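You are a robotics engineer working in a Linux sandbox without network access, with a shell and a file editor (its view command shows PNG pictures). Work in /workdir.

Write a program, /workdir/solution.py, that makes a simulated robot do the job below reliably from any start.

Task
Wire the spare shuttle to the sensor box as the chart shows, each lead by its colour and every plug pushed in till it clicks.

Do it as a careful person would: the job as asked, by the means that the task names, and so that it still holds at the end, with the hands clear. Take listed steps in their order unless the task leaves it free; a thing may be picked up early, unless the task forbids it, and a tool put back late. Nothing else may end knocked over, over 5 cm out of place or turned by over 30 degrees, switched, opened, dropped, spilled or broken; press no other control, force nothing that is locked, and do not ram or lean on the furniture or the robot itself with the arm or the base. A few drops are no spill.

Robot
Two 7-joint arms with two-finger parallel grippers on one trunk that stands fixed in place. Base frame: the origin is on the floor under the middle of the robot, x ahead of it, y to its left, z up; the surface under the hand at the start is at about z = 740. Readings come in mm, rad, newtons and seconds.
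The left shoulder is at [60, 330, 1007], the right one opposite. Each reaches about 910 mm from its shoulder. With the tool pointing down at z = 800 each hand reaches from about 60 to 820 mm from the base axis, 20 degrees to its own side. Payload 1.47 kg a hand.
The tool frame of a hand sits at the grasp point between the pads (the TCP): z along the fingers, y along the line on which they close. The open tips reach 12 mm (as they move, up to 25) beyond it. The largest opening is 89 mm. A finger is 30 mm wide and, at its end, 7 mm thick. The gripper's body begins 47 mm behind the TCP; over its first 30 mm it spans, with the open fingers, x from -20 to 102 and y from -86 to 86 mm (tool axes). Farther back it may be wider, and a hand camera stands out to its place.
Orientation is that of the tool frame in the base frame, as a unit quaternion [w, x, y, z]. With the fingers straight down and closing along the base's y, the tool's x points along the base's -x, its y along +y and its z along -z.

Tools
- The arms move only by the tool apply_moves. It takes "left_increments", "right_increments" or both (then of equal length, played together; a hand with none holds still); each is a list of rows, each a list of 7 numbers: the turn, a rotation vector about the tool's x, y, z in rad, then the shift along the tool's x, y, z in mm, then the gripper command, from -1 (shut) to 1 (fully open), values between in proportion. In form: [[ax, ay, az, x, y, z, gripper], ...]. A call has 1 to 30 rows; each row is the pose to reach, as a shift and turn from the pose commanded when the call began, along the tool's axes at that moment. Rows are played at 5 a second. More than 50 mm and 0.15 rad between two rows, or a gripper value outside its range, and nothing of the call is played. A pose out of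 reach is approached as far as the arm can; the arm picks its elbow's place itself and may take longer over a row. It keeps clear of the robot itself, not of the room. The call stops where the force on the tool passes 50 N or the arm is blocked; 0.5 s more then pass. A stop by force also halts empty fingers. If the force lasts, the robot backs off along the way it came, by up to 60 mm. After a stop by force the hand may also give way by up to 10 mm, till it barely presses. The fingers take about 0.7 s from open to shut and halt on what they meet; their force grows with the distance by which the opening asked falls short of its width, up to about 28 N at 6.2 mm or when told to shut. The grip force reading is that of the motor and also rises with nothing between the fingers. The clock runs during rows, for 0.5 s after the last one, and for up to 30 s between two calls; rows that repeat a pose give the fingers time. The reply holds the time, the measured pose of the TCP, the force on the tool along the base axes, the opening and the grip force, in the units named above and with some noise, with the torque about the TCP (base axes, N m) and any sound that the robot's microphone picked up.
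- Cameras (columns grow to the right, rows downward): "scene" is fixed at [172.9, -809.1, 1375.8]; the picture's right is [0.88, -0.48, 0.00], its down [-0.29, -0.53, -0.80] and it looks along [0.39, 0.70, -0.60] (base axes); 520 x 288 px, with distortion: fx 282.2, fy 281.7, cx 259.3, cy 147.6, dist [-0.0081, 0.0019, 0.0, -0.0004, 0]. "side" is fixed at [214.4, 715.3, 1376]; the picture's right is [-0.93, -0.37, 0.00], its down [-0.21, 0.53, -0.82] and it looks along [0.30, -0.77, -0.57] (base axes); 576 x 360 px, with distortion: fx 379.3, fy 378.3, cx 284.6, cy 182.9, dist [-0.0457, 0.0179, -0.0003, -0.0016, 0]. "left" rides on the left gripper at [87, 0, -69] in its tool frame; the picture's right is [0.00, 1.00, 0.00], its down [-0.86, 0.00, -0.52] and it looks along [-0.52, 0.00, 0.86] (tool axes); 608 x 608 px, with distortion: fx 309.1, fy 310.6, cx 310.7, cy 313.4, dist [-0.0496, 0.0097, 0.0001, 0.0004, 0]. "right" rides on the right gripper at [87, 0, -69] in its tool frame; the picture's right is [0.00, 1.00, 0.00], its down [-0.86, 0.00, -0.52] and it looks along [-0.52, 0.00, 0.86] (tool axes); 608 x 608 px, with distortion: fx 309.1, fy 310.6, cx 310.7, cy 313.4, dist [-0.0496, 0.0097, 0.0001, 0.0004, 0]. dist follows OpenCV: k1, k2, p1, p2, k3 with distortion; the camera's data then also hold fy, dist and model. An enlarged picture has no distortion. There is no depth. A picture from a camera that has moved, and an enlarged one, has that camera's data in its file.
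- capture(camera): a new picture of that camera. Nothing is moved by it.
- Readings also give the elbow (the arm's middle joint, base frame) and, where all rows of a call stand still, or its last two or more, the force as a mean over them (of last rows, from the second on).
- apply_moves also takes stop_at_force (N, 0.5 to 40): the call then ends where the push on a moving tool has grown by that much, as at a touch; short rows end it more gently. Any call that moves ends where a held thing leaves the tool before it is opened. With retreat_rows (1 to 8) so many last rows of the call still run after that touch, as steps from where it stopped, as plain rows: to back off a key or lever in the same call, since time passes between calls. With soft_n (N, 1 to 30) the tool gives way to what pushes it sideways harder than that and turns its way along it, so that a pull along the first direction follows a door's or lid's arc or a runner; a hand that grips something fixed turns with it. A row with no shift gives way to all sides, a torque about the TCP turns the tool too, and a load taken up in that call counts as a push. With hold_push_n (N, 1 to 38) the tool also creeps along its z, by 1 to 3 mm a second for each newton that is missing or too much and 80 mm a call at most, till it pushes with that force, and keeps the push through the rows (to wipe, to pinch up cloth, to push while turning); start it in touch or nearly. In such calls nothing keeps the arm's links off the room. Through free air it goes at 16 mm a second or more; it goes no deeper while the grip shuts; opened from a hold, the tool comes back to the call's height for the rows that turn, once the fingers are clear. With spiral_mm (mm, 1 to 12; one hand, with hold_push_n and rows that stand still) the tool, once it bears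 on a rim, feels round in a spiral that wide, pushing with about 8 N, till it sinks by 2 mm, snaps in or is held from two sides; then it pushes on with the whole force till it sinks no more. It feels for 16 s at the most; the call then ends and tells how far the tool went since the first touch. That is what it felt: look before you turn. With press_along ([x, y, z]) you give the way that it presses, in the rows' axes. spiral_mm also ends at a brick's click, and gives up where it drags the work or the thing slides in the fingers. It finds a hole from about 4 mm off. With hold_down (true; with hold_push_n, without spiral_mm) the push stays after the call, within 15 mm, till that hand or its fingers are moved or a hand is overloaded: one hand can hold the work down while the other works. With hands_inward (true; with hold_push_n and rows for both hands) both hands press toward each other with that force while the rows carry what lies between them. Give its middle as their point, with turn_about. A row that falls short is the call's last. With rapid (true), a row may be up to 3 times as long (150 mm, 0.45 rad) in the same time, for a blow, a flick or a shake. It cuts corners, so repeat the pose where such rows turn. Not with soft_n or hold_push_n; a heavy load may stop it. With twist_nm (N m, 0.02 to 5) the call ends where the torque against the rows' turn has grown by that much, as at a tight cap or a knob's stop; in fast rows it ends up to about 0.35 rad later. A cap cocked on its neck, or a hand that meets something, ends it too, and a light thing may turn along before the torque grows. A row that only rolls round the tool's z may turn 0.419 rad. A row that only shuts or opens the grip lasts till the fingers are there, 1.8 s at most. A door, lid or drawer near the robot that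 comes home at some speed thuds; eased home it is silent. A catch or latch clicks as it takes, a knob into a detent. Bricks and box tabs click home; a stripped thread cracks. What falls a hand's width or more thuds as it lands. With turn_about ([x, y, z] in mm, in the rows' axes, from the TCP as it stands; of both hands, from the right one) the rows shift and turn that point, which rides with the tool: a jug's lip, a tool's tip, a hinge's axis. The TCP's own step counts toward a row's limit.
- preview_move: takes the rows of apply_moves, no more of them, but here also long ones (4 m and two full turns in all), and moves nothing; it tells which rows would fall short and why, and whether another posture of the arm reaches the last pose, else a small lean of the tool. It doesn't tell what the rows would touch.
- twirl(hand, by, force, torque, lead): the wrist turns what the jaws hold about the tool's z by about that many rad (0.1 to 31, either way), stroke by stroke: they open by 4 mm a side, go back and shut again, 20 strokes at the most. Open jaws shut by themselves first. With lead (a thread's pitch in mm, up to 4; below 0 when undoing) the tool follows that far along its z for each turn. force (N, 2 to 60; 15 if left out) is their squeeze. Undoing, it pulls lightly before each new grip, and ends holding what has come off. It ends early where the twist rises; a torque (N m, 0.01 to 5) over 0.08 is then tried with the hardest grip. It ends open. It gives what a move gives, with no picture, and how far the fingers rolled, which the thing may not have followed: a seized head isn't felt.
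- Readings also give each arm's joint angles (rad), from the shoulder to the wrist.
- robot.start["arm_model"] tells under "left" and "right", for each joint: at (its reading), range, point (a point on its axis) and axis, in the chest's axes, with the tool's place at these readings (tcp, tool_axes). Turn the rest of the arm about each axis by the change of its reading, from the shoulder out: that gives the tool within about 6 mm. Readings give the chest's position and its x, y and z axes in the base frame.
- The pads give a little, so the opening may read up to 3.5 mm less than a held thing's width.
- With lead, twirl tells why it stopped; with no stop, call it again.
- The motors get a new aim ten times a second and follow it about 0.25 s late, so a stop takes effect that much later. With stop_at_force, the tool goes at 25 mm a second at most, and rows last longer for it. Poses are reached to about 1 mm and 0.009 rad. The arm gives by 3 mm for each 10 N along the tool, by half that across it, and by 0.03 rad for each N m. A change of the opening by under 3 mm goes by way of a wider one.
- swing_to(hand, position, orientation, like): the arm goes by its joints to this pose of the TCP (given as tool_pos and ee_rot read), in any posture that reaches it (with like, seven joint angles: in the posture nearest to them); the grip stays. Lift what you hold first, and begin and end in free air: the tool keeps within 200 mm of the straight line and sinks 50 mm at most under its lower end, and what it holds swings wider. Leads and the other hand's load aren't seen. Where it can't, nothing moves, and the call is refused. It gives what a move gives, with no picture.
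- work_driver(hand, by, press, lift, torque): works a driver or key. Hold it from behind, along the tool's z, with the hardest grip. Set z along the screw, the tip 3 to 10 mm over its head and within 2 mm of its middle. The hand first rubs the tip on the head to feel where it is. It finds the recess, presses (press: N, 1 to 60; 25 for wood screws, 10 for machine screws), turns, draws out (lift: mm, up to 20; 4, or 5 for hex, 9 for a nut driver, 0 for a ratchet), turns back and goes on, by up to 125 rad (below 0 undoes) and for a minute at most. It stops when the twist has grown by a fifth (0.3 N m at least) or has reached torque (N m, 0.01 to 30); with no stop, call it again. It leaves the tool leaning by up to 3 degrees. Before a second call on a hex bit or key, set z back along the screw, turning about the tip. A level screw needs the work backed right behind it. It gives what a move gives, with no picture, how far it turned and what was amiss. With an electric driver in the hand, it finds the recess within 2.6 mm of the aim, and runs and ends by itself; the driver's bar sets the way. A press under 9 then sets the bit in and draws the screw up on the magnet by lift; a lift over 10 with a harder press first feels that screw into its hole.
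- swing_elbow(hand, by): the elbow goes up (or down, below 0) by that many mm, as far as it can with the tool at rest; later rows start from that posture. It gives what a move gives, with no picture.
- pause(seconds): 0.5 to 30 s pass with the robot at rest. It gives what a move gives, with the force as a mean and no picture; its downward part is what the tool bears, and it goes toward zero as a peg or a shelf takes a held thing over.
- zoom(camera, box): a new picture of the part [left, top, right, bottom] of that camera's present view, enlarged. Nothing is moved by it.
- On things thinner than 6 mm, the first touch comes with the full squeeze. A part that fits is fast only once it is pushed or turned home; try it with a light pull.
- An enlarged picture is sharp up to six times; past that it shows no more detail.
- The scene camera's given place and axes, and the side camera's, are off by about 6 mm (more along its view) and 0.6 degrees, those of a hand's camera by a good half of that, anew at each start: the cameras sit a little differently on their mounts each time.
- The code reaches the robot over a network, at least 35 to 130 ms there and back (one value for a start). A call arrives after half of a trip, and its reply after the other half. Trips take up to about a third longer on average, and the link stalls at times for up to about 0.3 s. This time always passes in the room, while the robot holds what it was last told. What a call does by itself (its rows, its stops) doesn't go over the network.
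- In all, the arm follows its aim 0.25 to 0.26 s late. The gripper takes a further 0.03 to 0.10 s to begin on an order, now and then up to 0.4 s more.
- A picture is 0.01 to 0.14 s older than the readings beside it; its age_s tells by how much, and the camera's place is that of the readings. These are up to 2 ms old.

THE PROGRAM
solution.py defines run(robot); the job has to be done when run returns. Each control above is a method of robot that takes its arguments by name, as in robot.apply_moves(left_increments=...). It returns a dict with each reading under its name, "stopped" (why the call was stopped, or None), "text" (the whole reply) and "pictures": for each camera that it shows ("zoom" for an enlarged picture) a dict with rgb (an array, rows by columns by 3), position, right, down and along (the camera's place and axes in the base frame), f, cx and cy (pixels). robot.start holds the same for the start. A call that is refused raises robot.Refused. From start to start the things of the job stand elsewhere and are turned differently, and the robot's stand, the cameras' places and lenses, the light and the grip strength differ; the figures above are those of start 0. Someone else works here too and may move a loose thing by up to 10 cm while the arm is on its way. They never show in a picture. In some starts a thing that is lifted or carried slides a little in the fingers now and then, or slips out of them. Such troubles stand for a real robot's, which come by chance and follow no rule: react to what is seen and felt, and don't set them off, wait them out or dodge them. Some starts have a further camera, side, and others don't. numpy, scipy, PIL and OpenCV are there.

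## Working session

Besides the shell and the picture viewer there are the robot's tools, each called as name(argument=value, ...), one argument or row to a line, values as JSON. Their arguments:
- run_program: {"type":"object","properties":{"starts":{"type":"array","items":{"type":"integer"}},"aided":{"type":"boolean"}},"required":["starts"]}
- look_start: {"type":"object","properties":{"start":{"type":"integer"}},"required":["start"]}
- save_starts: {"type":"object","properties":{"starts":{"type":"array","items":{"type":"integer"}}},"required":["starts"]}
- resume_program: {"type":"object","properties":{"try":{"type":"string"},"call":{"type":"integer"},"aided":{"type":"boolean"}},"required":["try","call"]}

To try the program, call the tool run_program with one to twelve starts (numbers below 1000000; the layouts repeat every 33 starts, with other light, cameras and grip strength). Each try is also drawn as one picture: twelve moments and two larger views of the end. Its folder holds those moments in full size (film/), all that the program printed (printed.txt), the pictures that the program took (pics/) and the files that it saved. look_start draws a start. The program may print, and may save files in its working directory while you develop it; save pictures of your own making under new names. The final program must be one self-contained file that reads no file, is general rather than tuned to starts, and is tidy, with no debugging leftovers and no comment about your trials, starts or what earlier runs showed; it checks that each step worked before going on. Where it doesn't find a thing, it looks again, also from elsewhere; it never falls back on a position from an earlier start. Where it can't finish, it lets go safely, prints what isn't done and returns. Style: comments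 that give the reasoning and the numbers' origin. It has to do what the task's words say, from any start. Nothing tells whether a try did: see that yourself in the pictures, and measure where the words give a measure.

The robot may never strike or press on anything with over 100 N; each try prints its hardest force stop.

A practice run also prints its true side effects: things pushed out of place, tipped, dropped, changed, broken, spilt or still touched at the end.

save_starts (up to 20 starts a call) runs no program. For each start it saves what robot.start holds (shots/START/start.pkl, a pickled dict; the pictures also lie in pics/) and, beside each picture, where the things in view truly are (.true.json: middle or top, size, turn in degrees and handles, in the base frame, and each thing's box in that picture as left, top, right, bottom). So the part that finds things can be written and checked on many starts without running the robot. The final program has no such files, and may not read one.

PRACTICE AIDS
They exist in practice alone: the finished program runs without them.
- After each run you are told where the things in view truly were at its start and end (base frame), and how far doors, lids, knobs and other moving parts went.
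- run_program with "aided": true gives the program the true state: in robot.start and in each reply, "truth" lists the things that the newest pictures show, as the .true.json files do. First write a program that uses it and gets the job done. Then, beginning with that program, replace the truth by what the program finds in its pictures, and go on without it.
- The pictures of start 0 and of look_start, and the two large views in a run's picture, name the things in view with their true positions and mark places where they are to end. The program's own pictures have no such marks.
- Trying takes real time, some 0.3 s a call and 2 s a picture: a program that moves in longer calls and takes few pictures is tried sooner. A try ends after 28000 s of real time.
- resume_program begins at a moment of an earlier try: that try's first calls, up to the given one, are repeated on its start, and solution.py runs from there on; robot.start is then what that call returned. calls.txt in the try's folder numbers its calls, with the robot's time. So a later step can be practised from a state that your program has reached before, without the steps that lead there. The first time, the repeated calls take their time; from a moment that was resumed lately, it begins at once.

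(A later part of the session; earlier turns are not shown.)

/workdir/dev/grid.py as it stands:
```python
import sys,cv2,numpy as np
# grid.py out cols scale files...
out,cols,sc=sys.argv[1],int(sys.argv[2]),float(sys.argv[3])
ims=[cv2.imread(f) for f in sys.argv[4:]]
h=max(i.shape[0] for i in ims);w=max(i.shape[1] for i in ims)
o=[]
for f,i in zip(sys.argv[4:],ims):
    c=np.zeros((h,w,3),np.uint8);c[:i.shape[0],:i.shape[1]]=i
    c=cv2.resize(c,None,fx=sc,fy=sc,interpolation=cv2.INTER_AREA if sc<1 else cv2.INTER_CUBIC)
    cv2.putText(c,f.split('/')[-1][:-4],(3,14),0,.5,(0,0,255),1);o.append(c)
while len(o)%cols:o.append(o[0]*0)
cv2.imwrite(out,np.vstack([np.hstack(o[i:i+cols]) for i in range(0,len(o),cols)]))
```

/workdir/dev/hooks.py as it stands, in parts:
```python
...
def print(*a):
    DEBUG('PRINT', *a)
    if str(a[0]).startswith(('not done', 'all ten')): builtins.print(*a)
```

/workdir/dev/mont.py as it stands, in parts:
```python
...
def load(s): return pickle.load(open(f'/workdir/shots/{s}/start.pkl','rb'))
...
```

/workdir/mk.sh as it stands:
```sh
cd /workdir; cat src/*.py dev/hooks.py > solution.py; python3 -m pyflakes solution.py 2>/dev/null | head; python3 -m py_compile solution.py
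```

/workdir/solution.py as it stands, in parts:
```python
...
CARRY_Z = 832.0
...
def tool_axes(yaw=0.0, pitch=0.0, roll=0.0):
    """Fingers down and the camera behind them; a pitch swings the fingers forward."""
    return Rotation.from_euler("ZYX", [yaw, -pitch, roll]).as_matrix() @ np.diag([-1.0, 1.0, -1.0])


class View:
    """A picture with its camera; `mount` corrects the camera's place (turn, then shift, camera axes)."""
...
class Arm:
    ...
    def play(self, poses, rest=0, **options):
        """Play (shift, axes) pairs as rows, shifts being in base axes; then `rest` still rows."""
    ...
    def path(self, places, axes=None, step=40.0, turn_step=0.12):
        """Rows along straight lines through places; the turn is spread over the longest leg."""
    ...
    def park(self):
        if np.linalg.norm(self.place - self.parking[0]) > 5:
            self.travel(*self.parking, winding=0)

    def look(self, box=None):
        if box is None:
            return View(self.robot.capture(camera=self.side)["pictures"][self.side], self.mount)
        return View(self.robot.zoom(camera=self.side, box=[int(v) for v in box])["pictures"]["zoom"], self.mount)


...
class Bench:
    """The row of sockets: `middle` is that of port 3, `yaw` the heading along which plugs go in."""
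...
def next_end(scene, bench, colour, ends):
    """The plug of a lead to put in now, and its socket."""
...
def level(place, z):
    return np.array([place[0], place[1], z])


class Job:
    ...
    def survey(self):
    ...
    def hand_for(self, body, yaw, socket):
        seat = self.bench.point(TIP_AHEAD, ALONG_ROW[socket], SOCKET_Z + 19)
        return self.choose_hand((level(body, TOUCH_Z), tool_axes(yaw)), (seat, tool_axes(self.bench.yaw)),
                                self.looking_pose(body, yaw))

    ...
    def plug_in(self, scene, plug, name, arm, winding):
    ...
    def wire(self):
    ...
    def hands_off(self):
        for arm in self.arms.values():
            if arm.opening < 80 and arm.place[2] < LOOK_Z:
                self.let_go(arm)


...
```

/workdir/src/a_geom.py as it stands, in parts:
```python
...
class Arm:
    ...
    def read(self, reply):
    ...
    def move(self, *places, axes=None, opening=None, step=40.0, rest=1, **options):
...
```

View /workdir/dev/g.png

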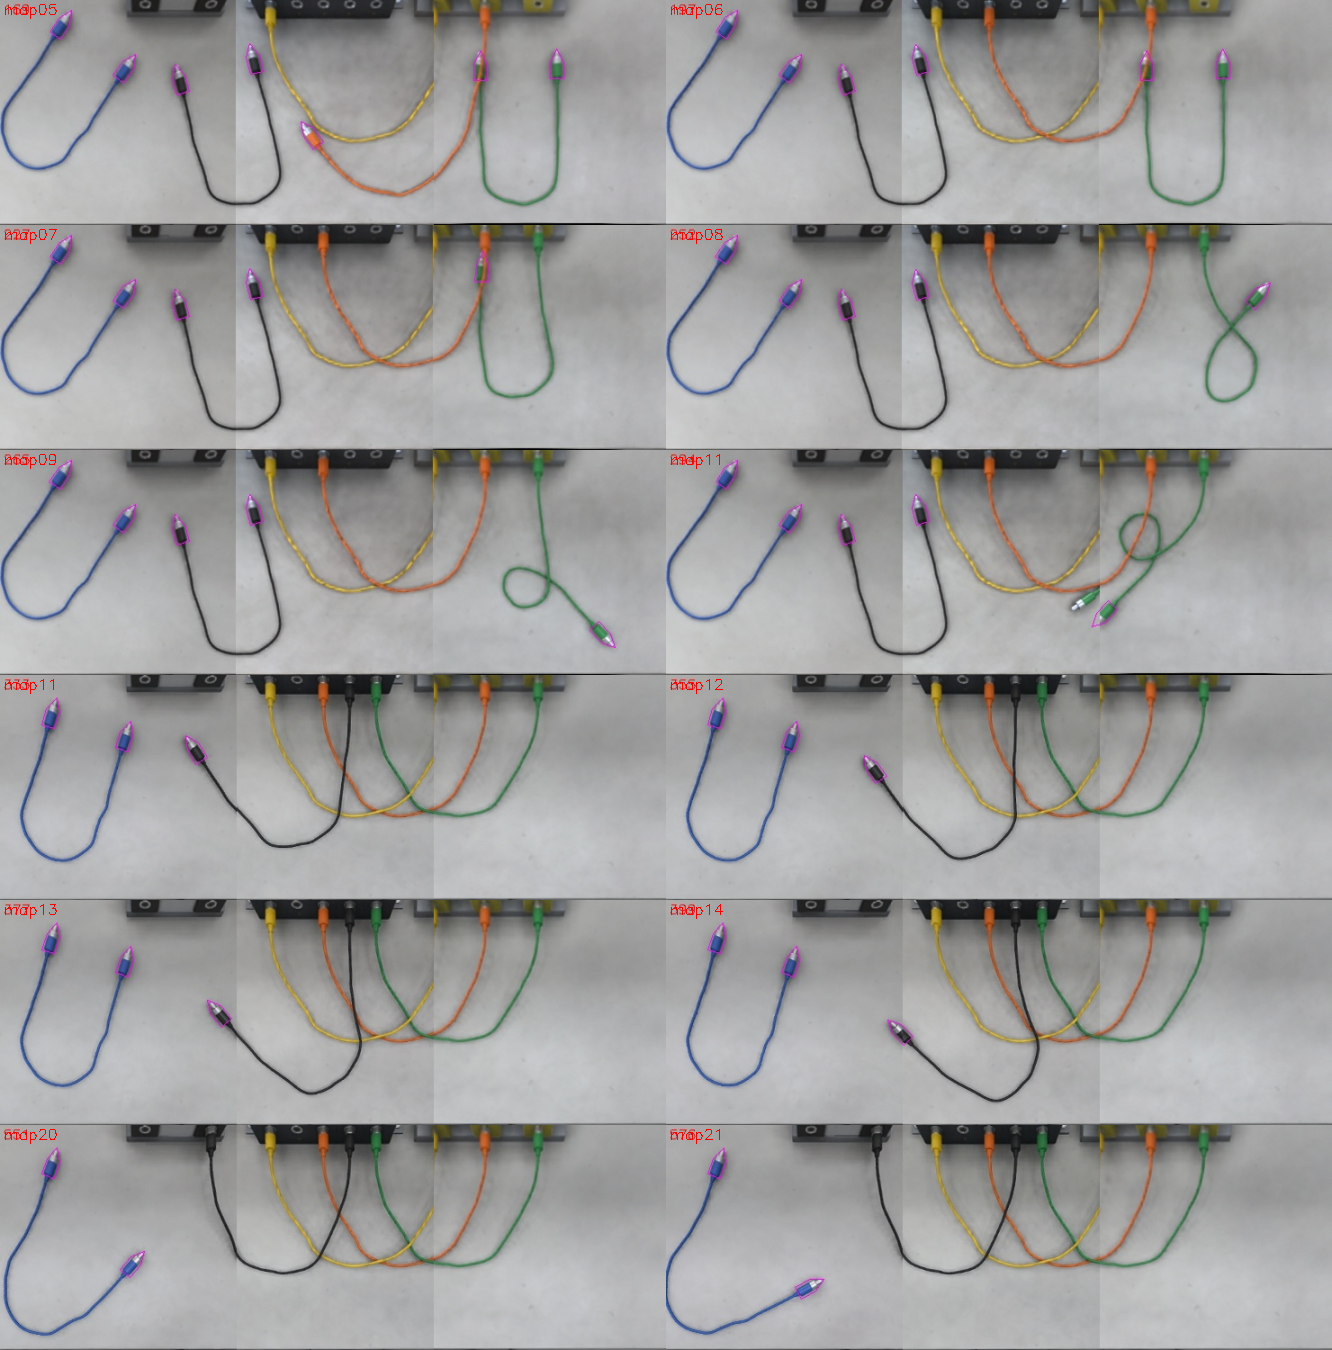

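```bash
cd /workdir && grep -E "STEP|pull|close|order|HEARD" runs/014_start13/log.txt | cut -c1-200 | awk -F'[[ ]' '$2<470' | grep -v "order ('[a-z]*',)" | sed -n '1,2p;14,60p' | cut -c1-150; python3 dev/grid.py dev/g.png 2 0.9 runs/014_start13/map0[156789].jpg runs/014_start13/map1[0-5].jpg
```

```text
[57 t72] order ('orange', 'green', 'yellow', 'black', 'blue') {('yellow', 'orange'): 1.5, ('yellow', 'green'): 1.0, ('yellow', 'black'): 1.0, ('orange
[57 t72] STEP orange PART SENSOR [491.4 -60.3] 38.0 0.99 ('right', 0)
[175 t260] STEP yellow 1 [466.1 143.1] 4.19 1.0 ('left', 0)
[179 t264] close [465.2 142.6] 3.04 1.0 0.0 0.0
[214 t322] order ('yellow', 'black', 'blue') {('yellow', 'black'): 0.8, ('blue', 'black'): 1.0, ('black', 'yellow'): 1.1}
[214 t322] STEP yellow HOME SENSOR [489.2  15.2] 7.42 1.0 ('right', 0)
[218 t328] close [488.5  15.5] 7.79 1.0 0.0 0.0
[243 t372] order ('black', 'blue') {('blue', 'black'): 2.0}
[243 t372] STEP black VALVE BACK [437.7 137.2] -33.5 0.82 ('left', 0)
[247 t377] close [438.7 136.1] -33.63 0.94 204.38 55.41
[247 t377] pull black 0.44 4 [407.2 156.1  -0.5] [361.8 139.6] -1.83 0 left 0
[268 t408] order ('black', 'blue') {('blue', 'black'): 2.0}
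[268 t408] STEP black VALVE BACK [399.3 142.1] -5.72 1.0 ('left', 0)
[272 t413] close [400.1 142. ] -5.52 1.0 0.0 0.0
[297 t458] order ('black', 'blue') {}
[297 t458] STEP black 4 [437.2  52.8] -41.33 0.84 ('left', 0)
[301 t464] close [438.2  53.6] -39.2 0.78 107.69 0.0
[301 t464] pull black 1.16 16 [374.6 108.8  -0.8] [300.  175.4] -41.76 0 left 0
[322 t496] order ('black', 'blue') {}
[322 t496] STEP black 4 [356.2 110.5] -51.8 0.99 ('left', 0)
[326 t501] close [356.7 110. ] -51.5 0.65 0.0 0.0
[352 t546] STEP blue 2 [385.1 347.1] -12.57 1.0 ('left', 0)
[356 t552] close [386.1 347.2] -12.25 1.0 0.0 0.0
[383 t602] STEP blue VALVE OUT [437.   44.2] -79.0 0.87 ('left', 1)
[388 t612] close [437.   44.1] -80.9 0.85 299.9 85.95
[388 t612] pull blue 3.59 54 [327.1 156.9   1.4] [337.3 265.2] -65.71 0 right 0
[412 t655] STEP blue VALVE OUT [469.1  58.9] -75.29 0.69 ('left', 1)
[417 t666] close [469.1  56.2] -78.67 0.81 423.93 101.01
[417 t666] pull blue 1.23 4 [459.7  93.6  -1.3] [303.7  73.2] -4.95 0 right 0
[433 t698] HEARD pop
[434 t700] HEARD pop
[450 t728] order ('yellow', 'blue', 'black') {('black', 'blue'): 1.1}
[450 t728] STEP yellow 1 [503.6 133.2] 38.33 0.82 ('left', 0)
[454 t734] close [503.3 133.9] 38.58 0.91 306.48 94.24
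[454 t734] pull yellow 1.22 20 [422.4  74.9   0.6] [329.    7.8] 35.69 0 left 0
```

View /workdir/dev/g.png

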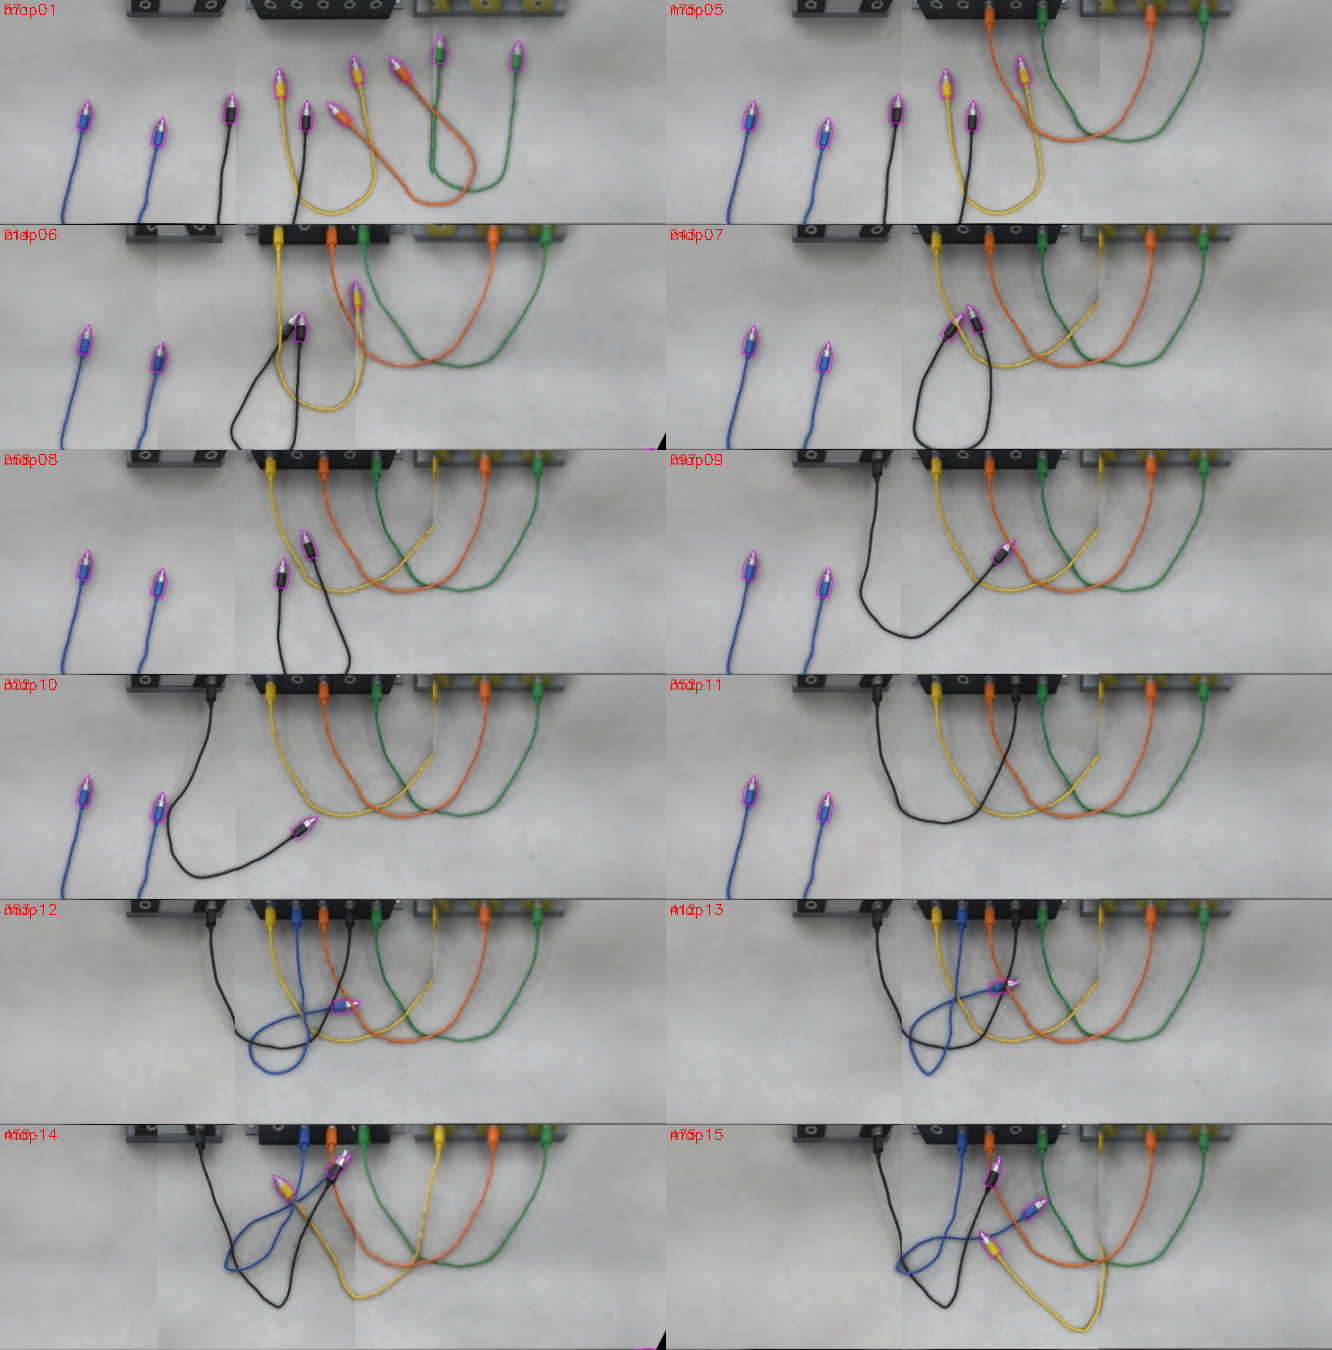

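```bash
cd /workdir && ls runs/014_start13 | head -20 | tr '\n' ' '; ls shots | wc -l; python3 - <<'E'
import json,glob
f=glob.glob('shots/13/pics/*left.true.json')+glob.glob('shots/13/*.true.json')
print(f[:3])
for t in json.load(open(f[0])): print({k:v for k,v in t.items() if k!='box'})
E
```

```text
cal.pkl calls.txt film film.png log.txt map01.jpg map02.jpg map03.jpg map04.jpg map05.jpg map06.jpg map07.jpg map08.jpg map09.jpg map10.jpg map11.jpg map12.jpg map13.jpg map14.jpg map15.jpg 33
['shots/13/pics/000_left.true.json']Traceback (most recent call last):
  File "<stdin>", line 4, in <module>
AttributeError: 'str' object has no attribute 'items'
```

```bash
cd /workdir && python3 - <<'E'
import json,glob,re,numpy as np
def truth(s):
    out={}
    for f in glob.glob(f'shots/{s}/pics/*.true.json'):
        j=json.load(open(f))
        for t in (j['things'] if isinstance(j,dict) and 'things' in j else j.values() if isinstance(j,dict) else j):
            if isinstance(t,dict): out[(t['name'],tuple(np.round(t.get('middle',t.get('top')))))]=t
    return list(out.values())
j=json.load(open('shots/13/pics/000_left.true.json')); print(type(j), list(j)[:5])
try: print(set(t['name'] for s in range(33) for t in truth(s)))
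except Exception as e: print(e, str(j)[:600])
E
```

```text
<class 'dict'> ['time_s', 'things']
loop of ufunc does not support argument 0 of type NoneType which has no callable rint method {'time_s': 0.0, 'things': [{'name': 'yellow lead', 'centre': [345.0, 57.0, 743.0], 'corners': [[273.0, 98.0, 742.0], [292.0, -4.0, 742.0], [468.0, 11.0, 747.0], [445.0, 141.0, 747.0]], 'top_z': 747.0, 'box': [82, 64, 240, 263]}, {'name': 'yellow plug', 'centre': [470.0, 142.0, 747.0], 'size': [15.0, 15.0, 53.0], 'yaw': -86.0, 'tilt': 90, 'foot_top_z': [740.0, 755.0], 'box': [232, 244, 248, 284]}, {'name': 'yellow plug', 'centre': [492.0, 16.0, 747.0], 'size': [15.0, 15.0, 53.0], 'yaw': -78.0, 'tilt': 90, 'foot_top_z': [740.0, 755.0], 'box': [139, 261, 162, 298]}, {'name': 'blue lead', 'centre'
```

```bash
cd /workdir && cat > dev/first.py <<'E'
import json,glob,re,sys,numpy as np
OFF={'1':80,'2':40,'3':0,'4':-40,'5':-80,'VALVE OUT':300,'VALVE BACK':200,'HOME SENSOR':-195,'PART SENSOR':-275,'END SENSOR':-355}
def truth(s):
    out={}
    for f in glob.glob(f'shots/{s%33}/pics/*.true.json'):
        for t in json.load(open(f))['things']:
            if 'centre' in t: out[(t['name'],tuple(t['centre']))]=t
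    return list(out.values())
rows=[]
for d in sum((glob.glob(f'runs/{r}_start*') for r in sys.argv[1:]),[]):
    s=int(d.split('start')[-1]); T=truth(s); L=open(d+'/log.txt').read()
    m=re.search(r'bench \d+ \[\s*(\S+)\s+(\S+)',L); fx,fy=float(m[1]),float(m[2])
    steps=[(m[1],m[2],float(m[3]),float(m[4]),float(m[5]),m.start()) for m in re.finditer(r'STEP (\w+) (.*?) \[\s*(\S+)\s+(\S+)\s*\] (\S+)',L)]
    for c in ('yellow','blue','orange','black','green'):
        st=[x for x in steps if x[0]==c]
        k=next((i for i in range(1,len(st)) if st[i][1]!=st[0][1]),None)
        if k is None: continue
        a,b=st[k-1],st[k]; P=[t for t in T if t['name']==c+' plug']
        if len(P)<2: continue
        P.sort(key=lambda t:np.hypot(t['centre'][0]-a[2],t['centre'][1]-a[3])); o=P[1]
        if np.hypot(P[0]['centre'][0]-a[2],P[0]['centre'][1]-a[3])>15: continue
        sg=np.sign(OFF[b[1]]-OFF[a[1]])  # outward direction of the free end
        lead=[t for t in T if t['name']==c+' lead'][0]
        rows.append((round(sg*(o['centre'][1]-fy-OFF[a[1]])),s,c[:3],round(fx-o['centre'][0]),round(sg*(o['yaw']+90)),'->',round(sg*(b[3]-fy-OFF[a[1]])),round(fx-b[2]),round(sg*b[4]),'bight',round(fx-min(p[0] for p in lead['corners'])),'pulls',len(st)-k-1))
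print('spread start col before yawout -> spread before yawout')
for r in sorted(rows): print(*r)
E
python3 dev/first.py 013 014
```

```text
spread start col before yawout -> spread before yawout
92 8 bla 61 -1 -> 89 54 -10 bight 268 pulls 1
95 12 gre 86 1 -> 92 50 -4 bight 290 pulls 33
98 2 bla 53 -14 -> 89 23 -13 bight 279 pulls 1
126 14 gre 41 -2 -> 128 28 -1 bight 252 pulls 1
127 5 blu 109 10 -> 124 113 9 bight 315 pulls 1
134 8 yel 117 -4 -> 149 65 16 bight 330 pulls 0
135 13 yel 92 -12 -> 136 95 -7 bight 311 pulls 1
138 15 yel 93 -14 -> 143 70 -3 bight 323 pulls 0
140 0 yel 113 7 -> 139 113 4 bight 311 pulls 0
141 11 yel 74 -8 -> 141 76 1 bight 297 pulls 1
148 1 yel 112 16 -> 225 165 48 bight 301 pulls 0
151 10 ora 86 0 -> 151 89 2 bight 292 pulls 0
154 10 yel 105 -5 -> 168 95 4 bight 324 pulls 0
155 6 yel 56 -11 -> 182 51 0 bight 280 pulls 0
156 14 ora 110 12 -> 162 103 7 bight 304 pulls 0
158 14 yel 57 2 -> 167 48 -2 bight 260 pulls 0
159 2 yel 85 6 -> 163 55 14 bight 288 pulls 0
160 7 ora 95 -3 -> 156 94 10 bight 302 pulls 0
161 13 gre 58 -5 -> 162 61 -3 bight 274 pulls 0
172 12 yel 62 -5 -> 171 58 5 bight 273 pulls 1
182 6 bla 176 19 -> 201 154 28 bight 366 pulls 0
187 15 bla 128 -10 -> 198 105 13 bight 353 pulls 0
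188 7 bla 88 -24 -> 190 71 4 bight 322 pulls 0
192 4 bla 190 31 -> 210 170 51 bight 343 pulls 3
208 0 ora 106 -37 -> 236 85 26 bight 339 pulls 0
220 2 ora 80 -22 -> 227 45 17 bight 315 pulls 1
226 4 ora 175 34 -> 232 183 40 bight 335 pulls 0
226 8 ora 103 -13 -> 234 71 29 bight 329 pulls 0
235 3 ora 147 38 -> 232 152 44 bight 295 pulls 0
236 8 blu 117 -11 -> 244 104 22 bight 340 pulls 0
238 6 ora 160 16 -> 238 161 32 bight 360 pulls 0
243 1 ora 41 -29 -> 246 31 4 bight 273 pulls 4
246 4 blu 147 -36 -> 227 91 12 bight 379 pulls 0
247 13 ora 161 46 -> 244 166 46 bight 311 pulls 0
248 5 yel 83 4 -> 251 68 24 bight 287 pulls 0
250 9 ora 205 29 -> 238 170 71 bight 382 pulls 0
250 11 gre 96 -15 -> 256 66 30 bight 323 pulls 0
253 3 bla 165 -3 -> 289 143 30 bight 365 pulls 1
253 3 yel 86 -8 -> 267 73 24 bight 310 pulls 0
254 7 yel 66 -29 -> 270 51 28 bight 297 pulls 3
256 14 bla 163 15 -> 254 152 41 bight 356 pulls 0
257 10 bla 120 -6 -> 264 74 37 bight 338 pulls 0
261 5 bla 184 33 -> 270 202 54 bight 358 pulls 0
273 6 blu 80 -32 -> 278 44 33 bight 316 pulls 5
279 1 bla 128 -14 -> 282 69 35 bight 356 pulls 0
280 9 blu 172 5 -> 114 102 -12 bight 376 pulls 21
280 15 ora 227 29 -> 222 181 42 bight 398 pulls 0
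282 12 ora 186 8 -> 293 201 36 bight 391 pulls 0
289 5 ora 191 22 -> 274 177 67 bight 384 pulls 0
296 11 bla 80 -23 -> 293 27 33 bight 314 pulls 6
331 2 gre 91 -5 -> 342 50 51 bight 304 pulls 6
335 5 gre 161 -13 -> -82 146 -83 bight 385 pulls 2
336 10 gre 98 -3 -> 347 51 52 bight 306 pulls 5
338 8 gre 79 2 -> 351 41 52 bight 285 pulls 1
345 15 blu 165 -26 -> 361 91 60 bight 401 pulls 0
350 4 gre 164 7 -> 363 162 67 bight 368 pulls 0
350 9 gre 161 37 -> 369 127 66 bight 317 pulls 0
354 7 gre 128 20 -> 372 96 62 bight 316 pulls 0
358 13 blu 166 -13 -> -66 147 -79 bight 394 pulls 27
364 3 gre 138 -1 -> 376 133 65 bight 345 pulls 0
365 3 blu 216 35 -> 373 220 79 bight 395 pulls 0
366 1 blu 53 -2 -> 373 5 53 bight 270 pulls 0
381 7 blu 117 28 -> 395 85 68 bight 286 pulls 0
408 0 blu 83 -6 -> 406 27 65 bight 303 pulls 0
```

```bash
cd /workdir && cat > dev/res.py <<'E'
"""res.py RUN_startS CALL [extra.py]: append a resuming run() to solution.py"""
import sys,pickle,base64,re,numpy as np
d,call=sys.argv[1],int(sys.argv[2]); s=int(d.split('start')[-1])
st=pickle.load(open(f'/workdir/shots/{s%33}/start.pkl','rb'))
mounts,(mid,yaw)=pickle.load(open(f'/workdir/runs/{d}/cal.pkl','rb'))
filled=[]
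for l in open(f'/workdir/runs/{d}/log.txt'):
    m=re.match(r"\[(\d+) t\d+\] SCENE (\[.*?\])",l)
    if m:
        filled=eval(m[2])
        if int(m[1])>=call: break
model={k:st[k] for k in ('arm_model','chest axes','chest position')}
blob=base64.b64encode(pickle.dumps((model,{k:list(map(float,v)) for k,v in mounts.items()},list(map(float,mid)),float(yaw),filled))).decode()
code=f'''
import base64
def resumed(robot):
    model, mounts, mid, yaw, filled = pickle.loads(base64.b64decode("{blob}"))
    for k, v in model.items(): robot.start.setdefault(k, v)
    job = Job(robot); _N[0] = {call}
    for side, arm in job.arms.items(): arm.mount = np.array(mounts[side]); arm.opening = min(arm.width, 89)
    job.bench = Bench(np.array(mid), yaw); job.clicked = set(filled)
    job.wiring = dict(yellow=("1", "HOME SENSOR"), blue=("2", "VALVE OUT"), orange=("3", "PART SENSOR"), black=("4", "VALVE BACK"), green=("5", "END SENSOR"))
    job.colour_of = {{n: c for c, e in job.wiring.items() for n in e}}
    return job
def run(robot):
    job = resumed(robot)
    try: job.wire()
    except Trouble as t: print(t)
    job.hands_off(); builtins.print(len(job.clicked), "in")
'''
if len(sys.argv)>3: code+=open(sys.argv[3]).read()
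open('/workdir/solution.py','a').write(code)
E
cat > dev/x_watch.py <<'E'
SHOTS=[]
def snap(job):
    r=job.arms['left'].robot
    SHOTS.append(r.zoom(camera='side' if 'side' in CAMS else 'scene', box=BOX)['pictures']['zoom']['rgb'])
CAMS=['scene']; BOX=[150,30,400,200]
def carry(self, arm, goal, axes, height=CARRY_Z):
    poses = arm.path([level(arm.place, height), level(goal, height), goal], axes, 12)
    v=View(job_[0].arms['right'].robot.capture(camera='right')['pictures']['right']); SHOTS.append(v.rgb)
    while poses:
        now, poses = poses[:4], poses[4:]
        arm.play(now, 0, stop_at_force=5)
        poses = [(shift - now[-1][0], turned) for shift, turned in poses]
        SHOTS.append(job_[0].arms['right'].look().rgb)
job_=[]
def run(robot):
    job = resumed(robot); job_.append(job)
    scene = job.survey()
    r = job.arms['right']; r.parking=(np.array([200.,-50,1050]), tool_axes(1.0,0.55)); r.park()
    Job.carry = carry
    colour = 'blue'; plug, name = next_end(scene, job.bench, colour, job.wiring[colour])
    job.plug_in(scene, plug, name, *job.hand_for(plug.place, plug.yaw, name))
    for i in range(3):
        SHOTS.append(r.look().rgb); robot.pause(seconds=3)
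    ims=[cv2.resize(s[:420],None,fx=.55,fy=.55,interpolation=cv2.INTER_AREA) for s in SHOTS]
    while len(ims)%4: ims.append(ims[0]*0)
    cv2.imwrite('watch.jpg', np.vstack([np.hstack(ims[i:i+4]) for i in range(0,len(ims),4)])[...,::-1])
E
grep -n "SCENE" runs/014_start13/log.txt | sed -n 11p | cut -c1-40; sed -n 340,352p runs/014_start13/calls.txt | tr '\n' ';'; sh mk.sh; python3 dev/res.py 014_start13 343 dev/x_watch.py
```

```text
130:[352 t546] SCENE ['1', '3', '4', '5'
340 529.1 s apply_moves;341 532.9 s apply_moves;342 534.3 s apply_moves;343 536.3 s apply_moves;344 538.6 s swing_to;345 540.0 s apply_moves;346 540.1 s capture;347 541.7 s swing_to;348 542.7 s apply_moves;349 542.9 s capture;350 544.7 s swing_to;351 545.7 s apply_moves;352 545.8 s capture;
```

resume_program(
  try="014_start13",
  call=343,
)

```text
start 13: the program ran to its end; ended at 607 s after 54 calls; force stops 0; side effects: none; picture: runs/015_start13/film.png
truly, at the start (base frame, mm): yellow lead middle [345.0, 57.0, 743.0]; yellow plug middle [470.0, 142.0, 747.0], turned -86.0 degrees; yellow plug middle [492.0, 16.0, 747.0], turned -78.0 degrees; blue lead middle [269.0, 438.0, 742.0]; blue plug middle [418.0, 469.0, 747.0], turned -103.0 degrees; blue plug middle [390.0, 346.0, 747.0], turned -103.0 degrees; orange lead middle [355.0, -98.0, 746.0]; orange plug middle [423.0, 43.0, 748.0], turned -44.0 degrees; orange plug middle [495.0, -58.0, 748.0], turned -52.0 degrees; black lead middle [286.0, 178.0, 743.0]; black plug middle [429.0, 227.0, 747.0], turned -94.0 degrees; black plug middle [416.0, 100.0, 747.0], turned -93.0 degrees; green lead middle [383.0, -174.0, 743.0]; green plug middle [526.0, -123.0, 747.0], turned -95.0 degrees; green plug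 middle [515.0, -251.0, 747.0], turned -95.0 degrees
truly, at the end (base frame, mm): yellow lead middle [447.0, 18.0, 758.0]; yellow plug middle [569.0, 150.0, 780.0], turned -90.0 degrees; yellow plug middle [570.0, -125.0, 780.0], turned -90.0 degrees; blue lead middle [400.0, 130.0, 751.0]; blue plug middle [428.0, 56.0, 748.0], turned -167.0 degrees; blue plug middle [569.0, 110.0, 780.0], turned -90.0 degrees; orange lead middle [446.0, -69.0, 759.0]; orange plug middle [569.0, 70.0, 780.0], turned -89.0 degrees; orange plug middle [570.0, -205.0, 780.0], turned -90.0 degrees; black lead middle [441.0, 149.0, 760.0]; black plug middle [569.0, 270.0, 780.0], turned -90.0 degrees; black plug middle [569.0, 30.0, 780.0], turned -90.0 degrees; green lead middle [446.0, -148.0, 757.0]; green plug middle [569.0, -10.0, 780.0], turned -90.0 degrees; green plug middle [570.0, -285.0, 780.0], turned -90.0 degrees; wiring chart middle [780.0, 151.0, 899.0], turned -90.0 degrees
```

View /workdir/runs/015_start13/watch.jpg

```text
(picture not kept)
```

```bash
cd /workdir && sed -e 's/    poses = arm.path(\[level(arm.place, height), level(goal, height), goal\], axes, 12)/    low = arm.place + 12 * UP; ahead = low + 100 * self.bench.inward\n    poses = arm.path([low, ahead, level(ahead, height), level(goal, height), goal], axes, 12)/' dev/x_watch.py > dev/x_w1.py; sh mk.sh; python3 dev/res.py 014_start13 343 dev/x_w1.py
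```

```text
(no output)
```

resume_program(
  try="014_start13",
  call=343,
)

```text
start 13: the program ran to its end; ended at 609 s after 55 calls; force stops 0; side effects: none; picture: runs/016_start13/film.png
truly, at the start (base frame, mm): yellow lead middle [345.0, 57.0, 743.0]; yellow plug middle [470.0, 142.0, 747.0], turned -86.0 degrees; yellow plug middle [492.0, 16.0, 747.0], turned -78.0 degrees; blue lead middle [269.0, 438.0, 742.0]; blue plug middle [418.0, 469.0, 747.0], turned -103.0 degrees; blue plug middle [390.0, 346.0, 747.0], turned -103.0 degrees; orange lead middle [355.0, -98.0, 746.0]; orange plug middle [423.0, 43.0, 748.0], turned -44.0 degrees; orange plug middle [495.0, -58.0, 748.0], turned -52.0 degrees; black lead middle [286.0, 178.0, 743.0]; black plug middle [429.0, 227.0, 747.0], turned -94.0 degrees; black plug middle [416.0, 100.0, 747.0], turned -93.0 degrees; green lead middle [383.0, -174.0, 743.0]; green plug middle [526.0, -123.0, 747.0], turned -95.0 degrees; green plug middle [515.0, -251.0, 747.0], turned -95.0 degrees
truly, at the end (base frame, mm): yellow lead middle [447.0, 18.0, 758.0]; yellow plug middle [569.0, 150.0, 780.0], turned -90.0 degrees; yellow plug middle [570.0, -125.0, 780.0], turned -90.0 degrees; blue lead middle [455.0, 197.0, 755.0]; blue plug middle [348.0, 295.0, 748.0], turned 35.0 degrees; blue plug middle [569.0, 110.0, 780.0], turned -90.0 degrees; orange lead middle [446.0, -69.0, 759.0]; orange plug middle [569.0, 70.0, 780.0], turned -89.0 degrees; orange plug middle [570.0, -205.0, 780.0], turned -90.0 degrees; black lead middle [441.0, 149.0, 758.0]; black plug middle [569.0, 270.0, 780.0], turned -90.0 degrees; black plug middle [569.0, 30.0, 780.0], turned -90.0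 degrees; green lead middle [446.0, -148.0, 757.0]; green plug middle [569.0, -10.0, 780.0], turned -90.0 degrees; green plug middle [570.0, -285.0, 780.0], turned -90.0 degrees; wiring chart middle [780.0, 151.0, 899.0], turned -90.0 degrees
```

View /workdir/runs/016_start13/watch.jpg

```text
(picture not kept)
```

```bash
cd /workdir && sed -e 's/    poses = arm.path(\[level(arm.place, height), level(goal, height), goal\], axes, 12)/    low = arm.place + 8 * UP; ahead = low - 60 * self.bench.left + 15 * UP\n    poses = arm.path([low, ahead, level(ahead - 40 * self.bench.left, height), level(goal, height), goal], axes, 12)/' dev/x_watch.py > dev/x_w1.py; sh mk.sh; python3 dev/res.py 014_start13 343 dev/x_w1.py
```

```text
(no output)
```

resume_program(
  try="014_start13",
  call=343,
)

```text
start 13: the program ran to its end; ended at 607 s after 54 calls; force stops 0; side effects: none; picture: runs/017_start13/film.png
truly, at the start (base frame, mm): yellow lead middle [345.0, 57.0, 743.0]; yellow plug middle [470.0, 142.0, 747.0], turned -86.0 degrees; yellow plug middle [492.0, 16.0, 747.0], turned -78.0 degrees; blue lead middle [269.0, 438.0, 742.0]; blue plug middle [418.0, 469.0, 747.0], turned -103.0 degrees; blue plug middle [390.0, 346.0, 747.0], turned -103.0 degrees; orange lead middle [355.0, -98.0, 746.0]; orange plug middle [423.0, 43.0, 748.0], turned -44.0 degrees; orange plug middle [495.0, -58.0, 748.0], turned -52.0 degrees; black lead middle [286.0, 178.0, 743.0]; black plug middle [429.0, 227.0, 747.0], turned -94.0 degrees; black plug middle [416.0, 100.0, 747.0], turned -93.0 degrees; green lead middle [383.0, -174.0, 743.0]; green plug middle [526.0, -123.0, 747.0], turned -95.0 degrees; green plug middle [515.0, -251.0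, 747.0], turned -95.0 degrees
truly, at the end (base frame, mm): yellow lead middle [447.0, 18.0, 758.0]; yellow plug middle [569.0, 150.0, 780.0], turned -90.0 degrees; yellow plug middle [570.0, -125.0, 780.0], turned -90.0 degrees; blue lead middle [387.0, 141.0, 752.0]; blue plug middle [463.0, 232.0, 748.0], turned -86.0 degrees; blue plug middle [569.0, 110.0, 780.0], turned -90.0 degrees; orange lead middle [446.0, -69.0, 759.0]; orange plug middle [569.0, 70.0, 780.0], turned -89.0 degrees; orange plug middle [570.0, -205.0, 780.0], turned -90.0 degrees; black lead middle [441.0, 152.0, 759.0]; black plug middle [569.0, 270.0, 780.0], turned -90.0 degrees; black plug middle [569.0, 30.0, 780.0], turned -90.0 degrees; green lead middle [446.0, -148.0, 757.0]; green plug middle [569.0, -10.0, 780.0], turned -90.0 degrees; green plug middle [570.0, -285.0, 780.0], turned -90.0 degrees; wiring chart middle [780.0, 151.0, 899.0], turned -90.0 degrees
```

View /workdir/runs/017_start13/watch.jpg

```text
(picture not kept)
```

```bash
cd /workdir && grep -E "^\[(14[1-9]|15[0-9]) " runs/013_start1/log.txt | cut -c1-130; echo; grep -n "push" runs/014_start14/log.txt | grep -v "snap \[" | cut -c1-100; grep -B9 -A8 -E "push False [0-9.-]+ \[[^]]*\]  \[" runs/014_start14/log.txt | cut -c1-110 | grep -v creep; python3 dev/grid.py dev/g.png 2 0.9 runs/014_start15/map0[1345].jpg runs/014_start15/map0[67].jpg runs/014_start5/map0[789].jpg runs/014_start5/map1[014].jpg
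```

```text
[142 t213] held 14.8 1.7 1.13 []
[143 t225] carry [-0.2  1.   1.4] [ 0.8 -0.7  0.6] 14.8 None 
[144 t225] held 14.8 1.0 1.07 []
[145 t226]   creep [-8.2 -0.3 -0.8]
[146 t227]   creep [-5.6  0.  -1. ]
[147 t228]   creep [-3.2 -0.1  0.2]
[148 t229]   creep [-2.1  0.1  0.5]
[149 t233] push False 9.68 [ 9.7 -0.7  0.4]  [ 2.3 -1.1 -2.2] 
[151 t235] held 14.8 1.1 1.04 []
[152 t237]   creep [-8.3  0.  -0.1]
[153 t238]   creep [-5.8 -0.1  0.2]
[154 t239]   creep [-3.6 -0.1  0. ]
[155 t240]   creep [-1.4  0.7  0.3]
[156 t241]   creep [-1.5 -0.2  0.2]
[157 t258] push True 8.92 [ 8.9 -0.4  0. ]  [-8.1 -1.1  1.4] 29, -0.522, 1.545, -2.414]
[159 t272] carry [-0.1  1.1 -1.1] [-0.4 -0.2 -0.7] 14.8 None 

167:[420 t659] push False 5.51 [ 5.5  2.  -2.7]  [-4.   1.  -1.2] 
[410 t636] descend 5.1 [-0.1 -0.1] False
[412 t638] held 14.6 6.7 1.19 []
[413 t650] carry [ 1.2  1.6 -1.2] [ 0.2 -0.1 -0.1] 14.6 None 
[414 t650] held 14.6 6.7 0.99 []
[420 t659] push False 5.51 [ 5.5  2.  -2.7]  [-4.   1.  -1.2] 
[422 t661] held 14.6 7.1 1.05 []
[428 t679] push True 16.64 [16.6 -0.6 -7. ] snap [-7.9 -0.5 -0.1] ]
the right tool went since the first touch: [12.0, -0.8, -3.8]
```

View /workdir/dev/g.png

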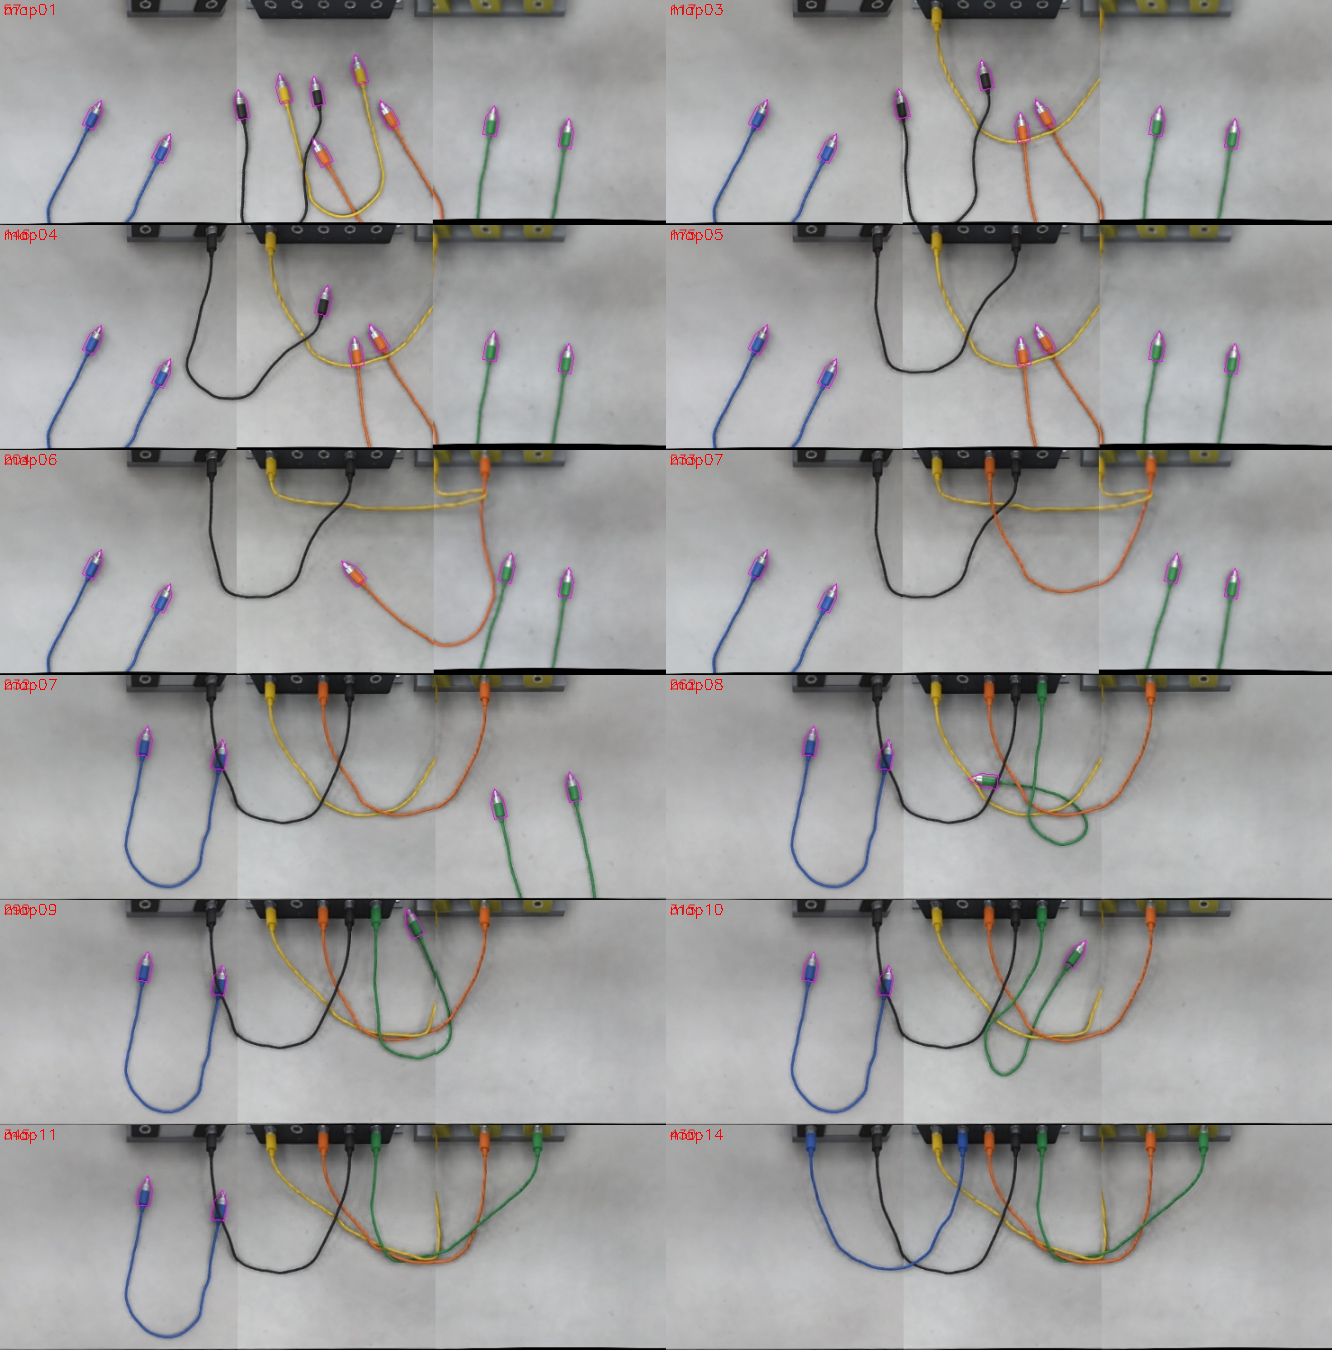

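```bash
cd /workdir && cat > dev/x_jam.py <<'E'
def run(robot):
    job = resumed(robot); arm = job.arms['right']; arm.opening = 0; arm.aim_axes = tool_axes(job.bench.yaw)
    S=[arm.look([215, 330, 405, 520]).rgb]; p0=arm.place.copy()
    for f in (20, 32):
        st=arm.move(arm.place + 22 * job.bench.inward, step=1.5, rest=2, stop_at_force=f)
        builtins.print(arm.place-p0, arm.heard, arm.force, arm.width, arm.reply['right_wrist_torque'], st)
        S.append(arm.look([215, 330, 405, 520]).rgb)
    cv2.imwrite('watch.jpg', cv2.resize(np.hstack(S)[...,::-1],(1200,400)))
E
sh mk.sh; python3 dev/res.py 013_start1 148 dev/x_jam.py; sed -n 146,151p runs/013_start1/calls.txt
```

```text
146 227.0 s apply_moves
147 228.1 s apply_moves
148 229.1 s apply_moves
149 232.6 s apply_moves
150 235.2 s apply_moves
151 235.4 s zoom
```

resume_program(
  try="013_start1",
  call=148,
)

```text
start 1: the program ran to its end; ended at 238 s after 5 calls; force stops 0; side effects: sr orange lead a is still touched; picture: runs/018_start1/film.png
truly, at the start (base frame, mm): yellow lead middle [458.0, 103.0, 743.0]; yellow plug middle [608.0, 126.0, 747.0], turned -106.0 degrees; yellow plug middle [572.0, 3.0, 747.0], turned -106.0 degrees; blue lead middle [491.0, 417.0, 743.0]; blue plug middle [631.0, 477.0, 747.0], turned -92.0 degrees; blue plug middle [627.0, 349.0, 747.0], turned -92.0 degrees; orange lead middle [491.0, 50.0, 744.0]; orange plug middle [643.0, 39.0, 747.0], turned -119.0 degrees; orange plug middle [580.0, -72.0, 747.0], turned -119.0 degrees; black lead middle [407.0, 280.0, 743.0]; black plug middle [556.0, 310.0, 747.0], turned -104.0 degrees; black plug middle [526.0, 186.0, 747.0], turned -104.0 degrees; green lead middle [387.0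, -331.0, 743.0]; green plug middle [484.0, -215.0, 747.0], turned -65.0 degrees; green plug middle [539.0, -330.0, 747.0], turned -65.0 degrees
truly, at the end (base frame, mm): yellow lead middle [448.0, 91.0, 743.0]; yellow plug middle [608.0, 126.0, 748.0], turned -106.0 degrees; yellow plug middle [521.0, -72.0, 748.0], turned -135.0 degrees; blue lead middle [491.0, 417.0, 743.0]; blue plug middle [631.0, 477.0, 747.0], turned -92.0 degrees; blue plug middle [627.0, 349.0, 747.0], turned -92.0 degrees; orange lead middle [539.0, -71.0, 761.0]; orange plug middle [655.0, 71.0, 782.0], turned -89.0 degrees; orange plug middle [669.0, -205.0, 780.0], turned -90.0 degrees; black lead middle [407.0, 280.0, 743.0]; black plug middle [556.0, 310.0, 747.0], turned -104.0 degrees; black plug middle [526.0, 186.0, 747.0], turned -104.0 degrees; green lead middle [395.0, -341.0, 743.0]; green plug middle [514.0, -301.0, 747.0], turned -92.0 degrees; green plug middle [538.0, -315.0, 747.0], turned -63.0 degrees; wiring chart middle [898.0, 181.0, 899.0], turned -95.0 degrees
[ 18.9 -10.5  -0.1]  [ 0.1  0.2 -0.1] 0.0 [-0.01, 0.02, 0.03] None
[ 41.9 -10.2   0.4]  [-0.3 -0.3  0.2] 0.0 [-0.03, -0.01, 0.0] None
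```

View /workdir/runs/018_start1/watch.jpg

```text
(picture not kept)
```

```bash
cd /workdir && sed -i "s/'right'/'left'/; s/right_wrist/left_wrist/" dev/x_jam.py && sh mk.sh; python3 dev/res.py 013_start1 148 dev/x_jam.py; ls runs | tail -3
```

```text
016_start13
017_start13
018_start1
```

resume_program(
  try="013_start1",
  call=148,
)

```text
start 1: the program ran to its end; ended at 236 s after 5 calls; force stops 0; side effects: sr orange lead a is still touched; picture: runs/019_start1/film.png
truly, at the start (base frame, mm): yellow lead middle [458.0, 103.0, 743.0]; yellow plug middle [608.0, 126.0, 747.0], turned -106.0 degrees; yellow plug middle [572.0, 3.0, 747.0], turned -106.0 degrees; blue lead middle [491.0, 417.0, 743.0]; blue plug middle [631.0, 477.0, 747.0], turned -92.0 degrees; blue plug middle [627.0, 349.0, 747.0], turned -92.0 degrees; orange lead middle [491.0, 50.0, 744.0]; orange plug middle [643.0, 39.0, 747.0], turned -119.0 degrees; orange plug middle [580.0, -72.0, 747.0], turned -119.0 degrees; black lead middle [407.0, 280.0, 743.0]; black plug middle [556.0, 310.0, 747.0], turned -104.0 degrees; black plug middle [526.0, 186.0, 747.0], turned -104.0 degrees; green lead middle [387.0, -331.0, 743.0]; green plug middle [484.0, -215.0, 747.0], turned -65.0 degrees; green plug middle [539.0, -330.0, 747.0], turned -65.0 degrees
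truly, at the end (base frame, mm): yellow lead middle [448.0, 91.0, 743.0]; yellow plug middle [608.0, 126.0, 748.0], turned -106.0 degrees; yellow plug middle [521.0, -72.0, 748.0], turned -136.0 degrees; blue lead middle [491.0, 417.0, 743.0]; blue plug middle [631.0, 477.0, 747.0], turned -92.0 degrees; blue plug middle [627.0, 349.0, 747.0], turned -92.0 degrees; orange lead middle [546.0, -69.0, 760.0]; orange plug middle [669.0, 70.0, 780.0], turned -90.0 degrees; orange plug middle [669.0, -205.0, 780.0], turned -90.0 degrees; black lead middle [407.0, 280.0, 743.0]; black plug middle [556.0, 310.0, 747.0], turned -104.0 degrees; black plug middle [526.0, 186.0, 747.0], turned -104.0 degrees; green lead middle [395.0, -341.0, 743.0]; green plug middle [514.0, -301.0, 747.0], turned -92.0 degrees; green plug middle [538.0, -315.0, 747.0], turned -63.0 degrees; wiring chart middle [898.0, 181.0, 899.0], turned -95.0 degrees
[11.9 -0.8  0.2]  [ 1.4 -1.3 -1.9] 14.9 [-0.03, -0.06, -0.05] stopped in row 14 (left hand): the force on the tool changed by as much as was asked; the commanded pose now lies on the row's line, as far along as the tool got
[16.9 -0.6 -2.5] snap [ 0.2  0.8 -0.9] 14.9 [-0.03, 0.07, 0.02] stopped in row 14 (left hand): the force on the tool changed by as much as was asked; the commanded pose now lies on the row's line, as far along as the tool got
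```

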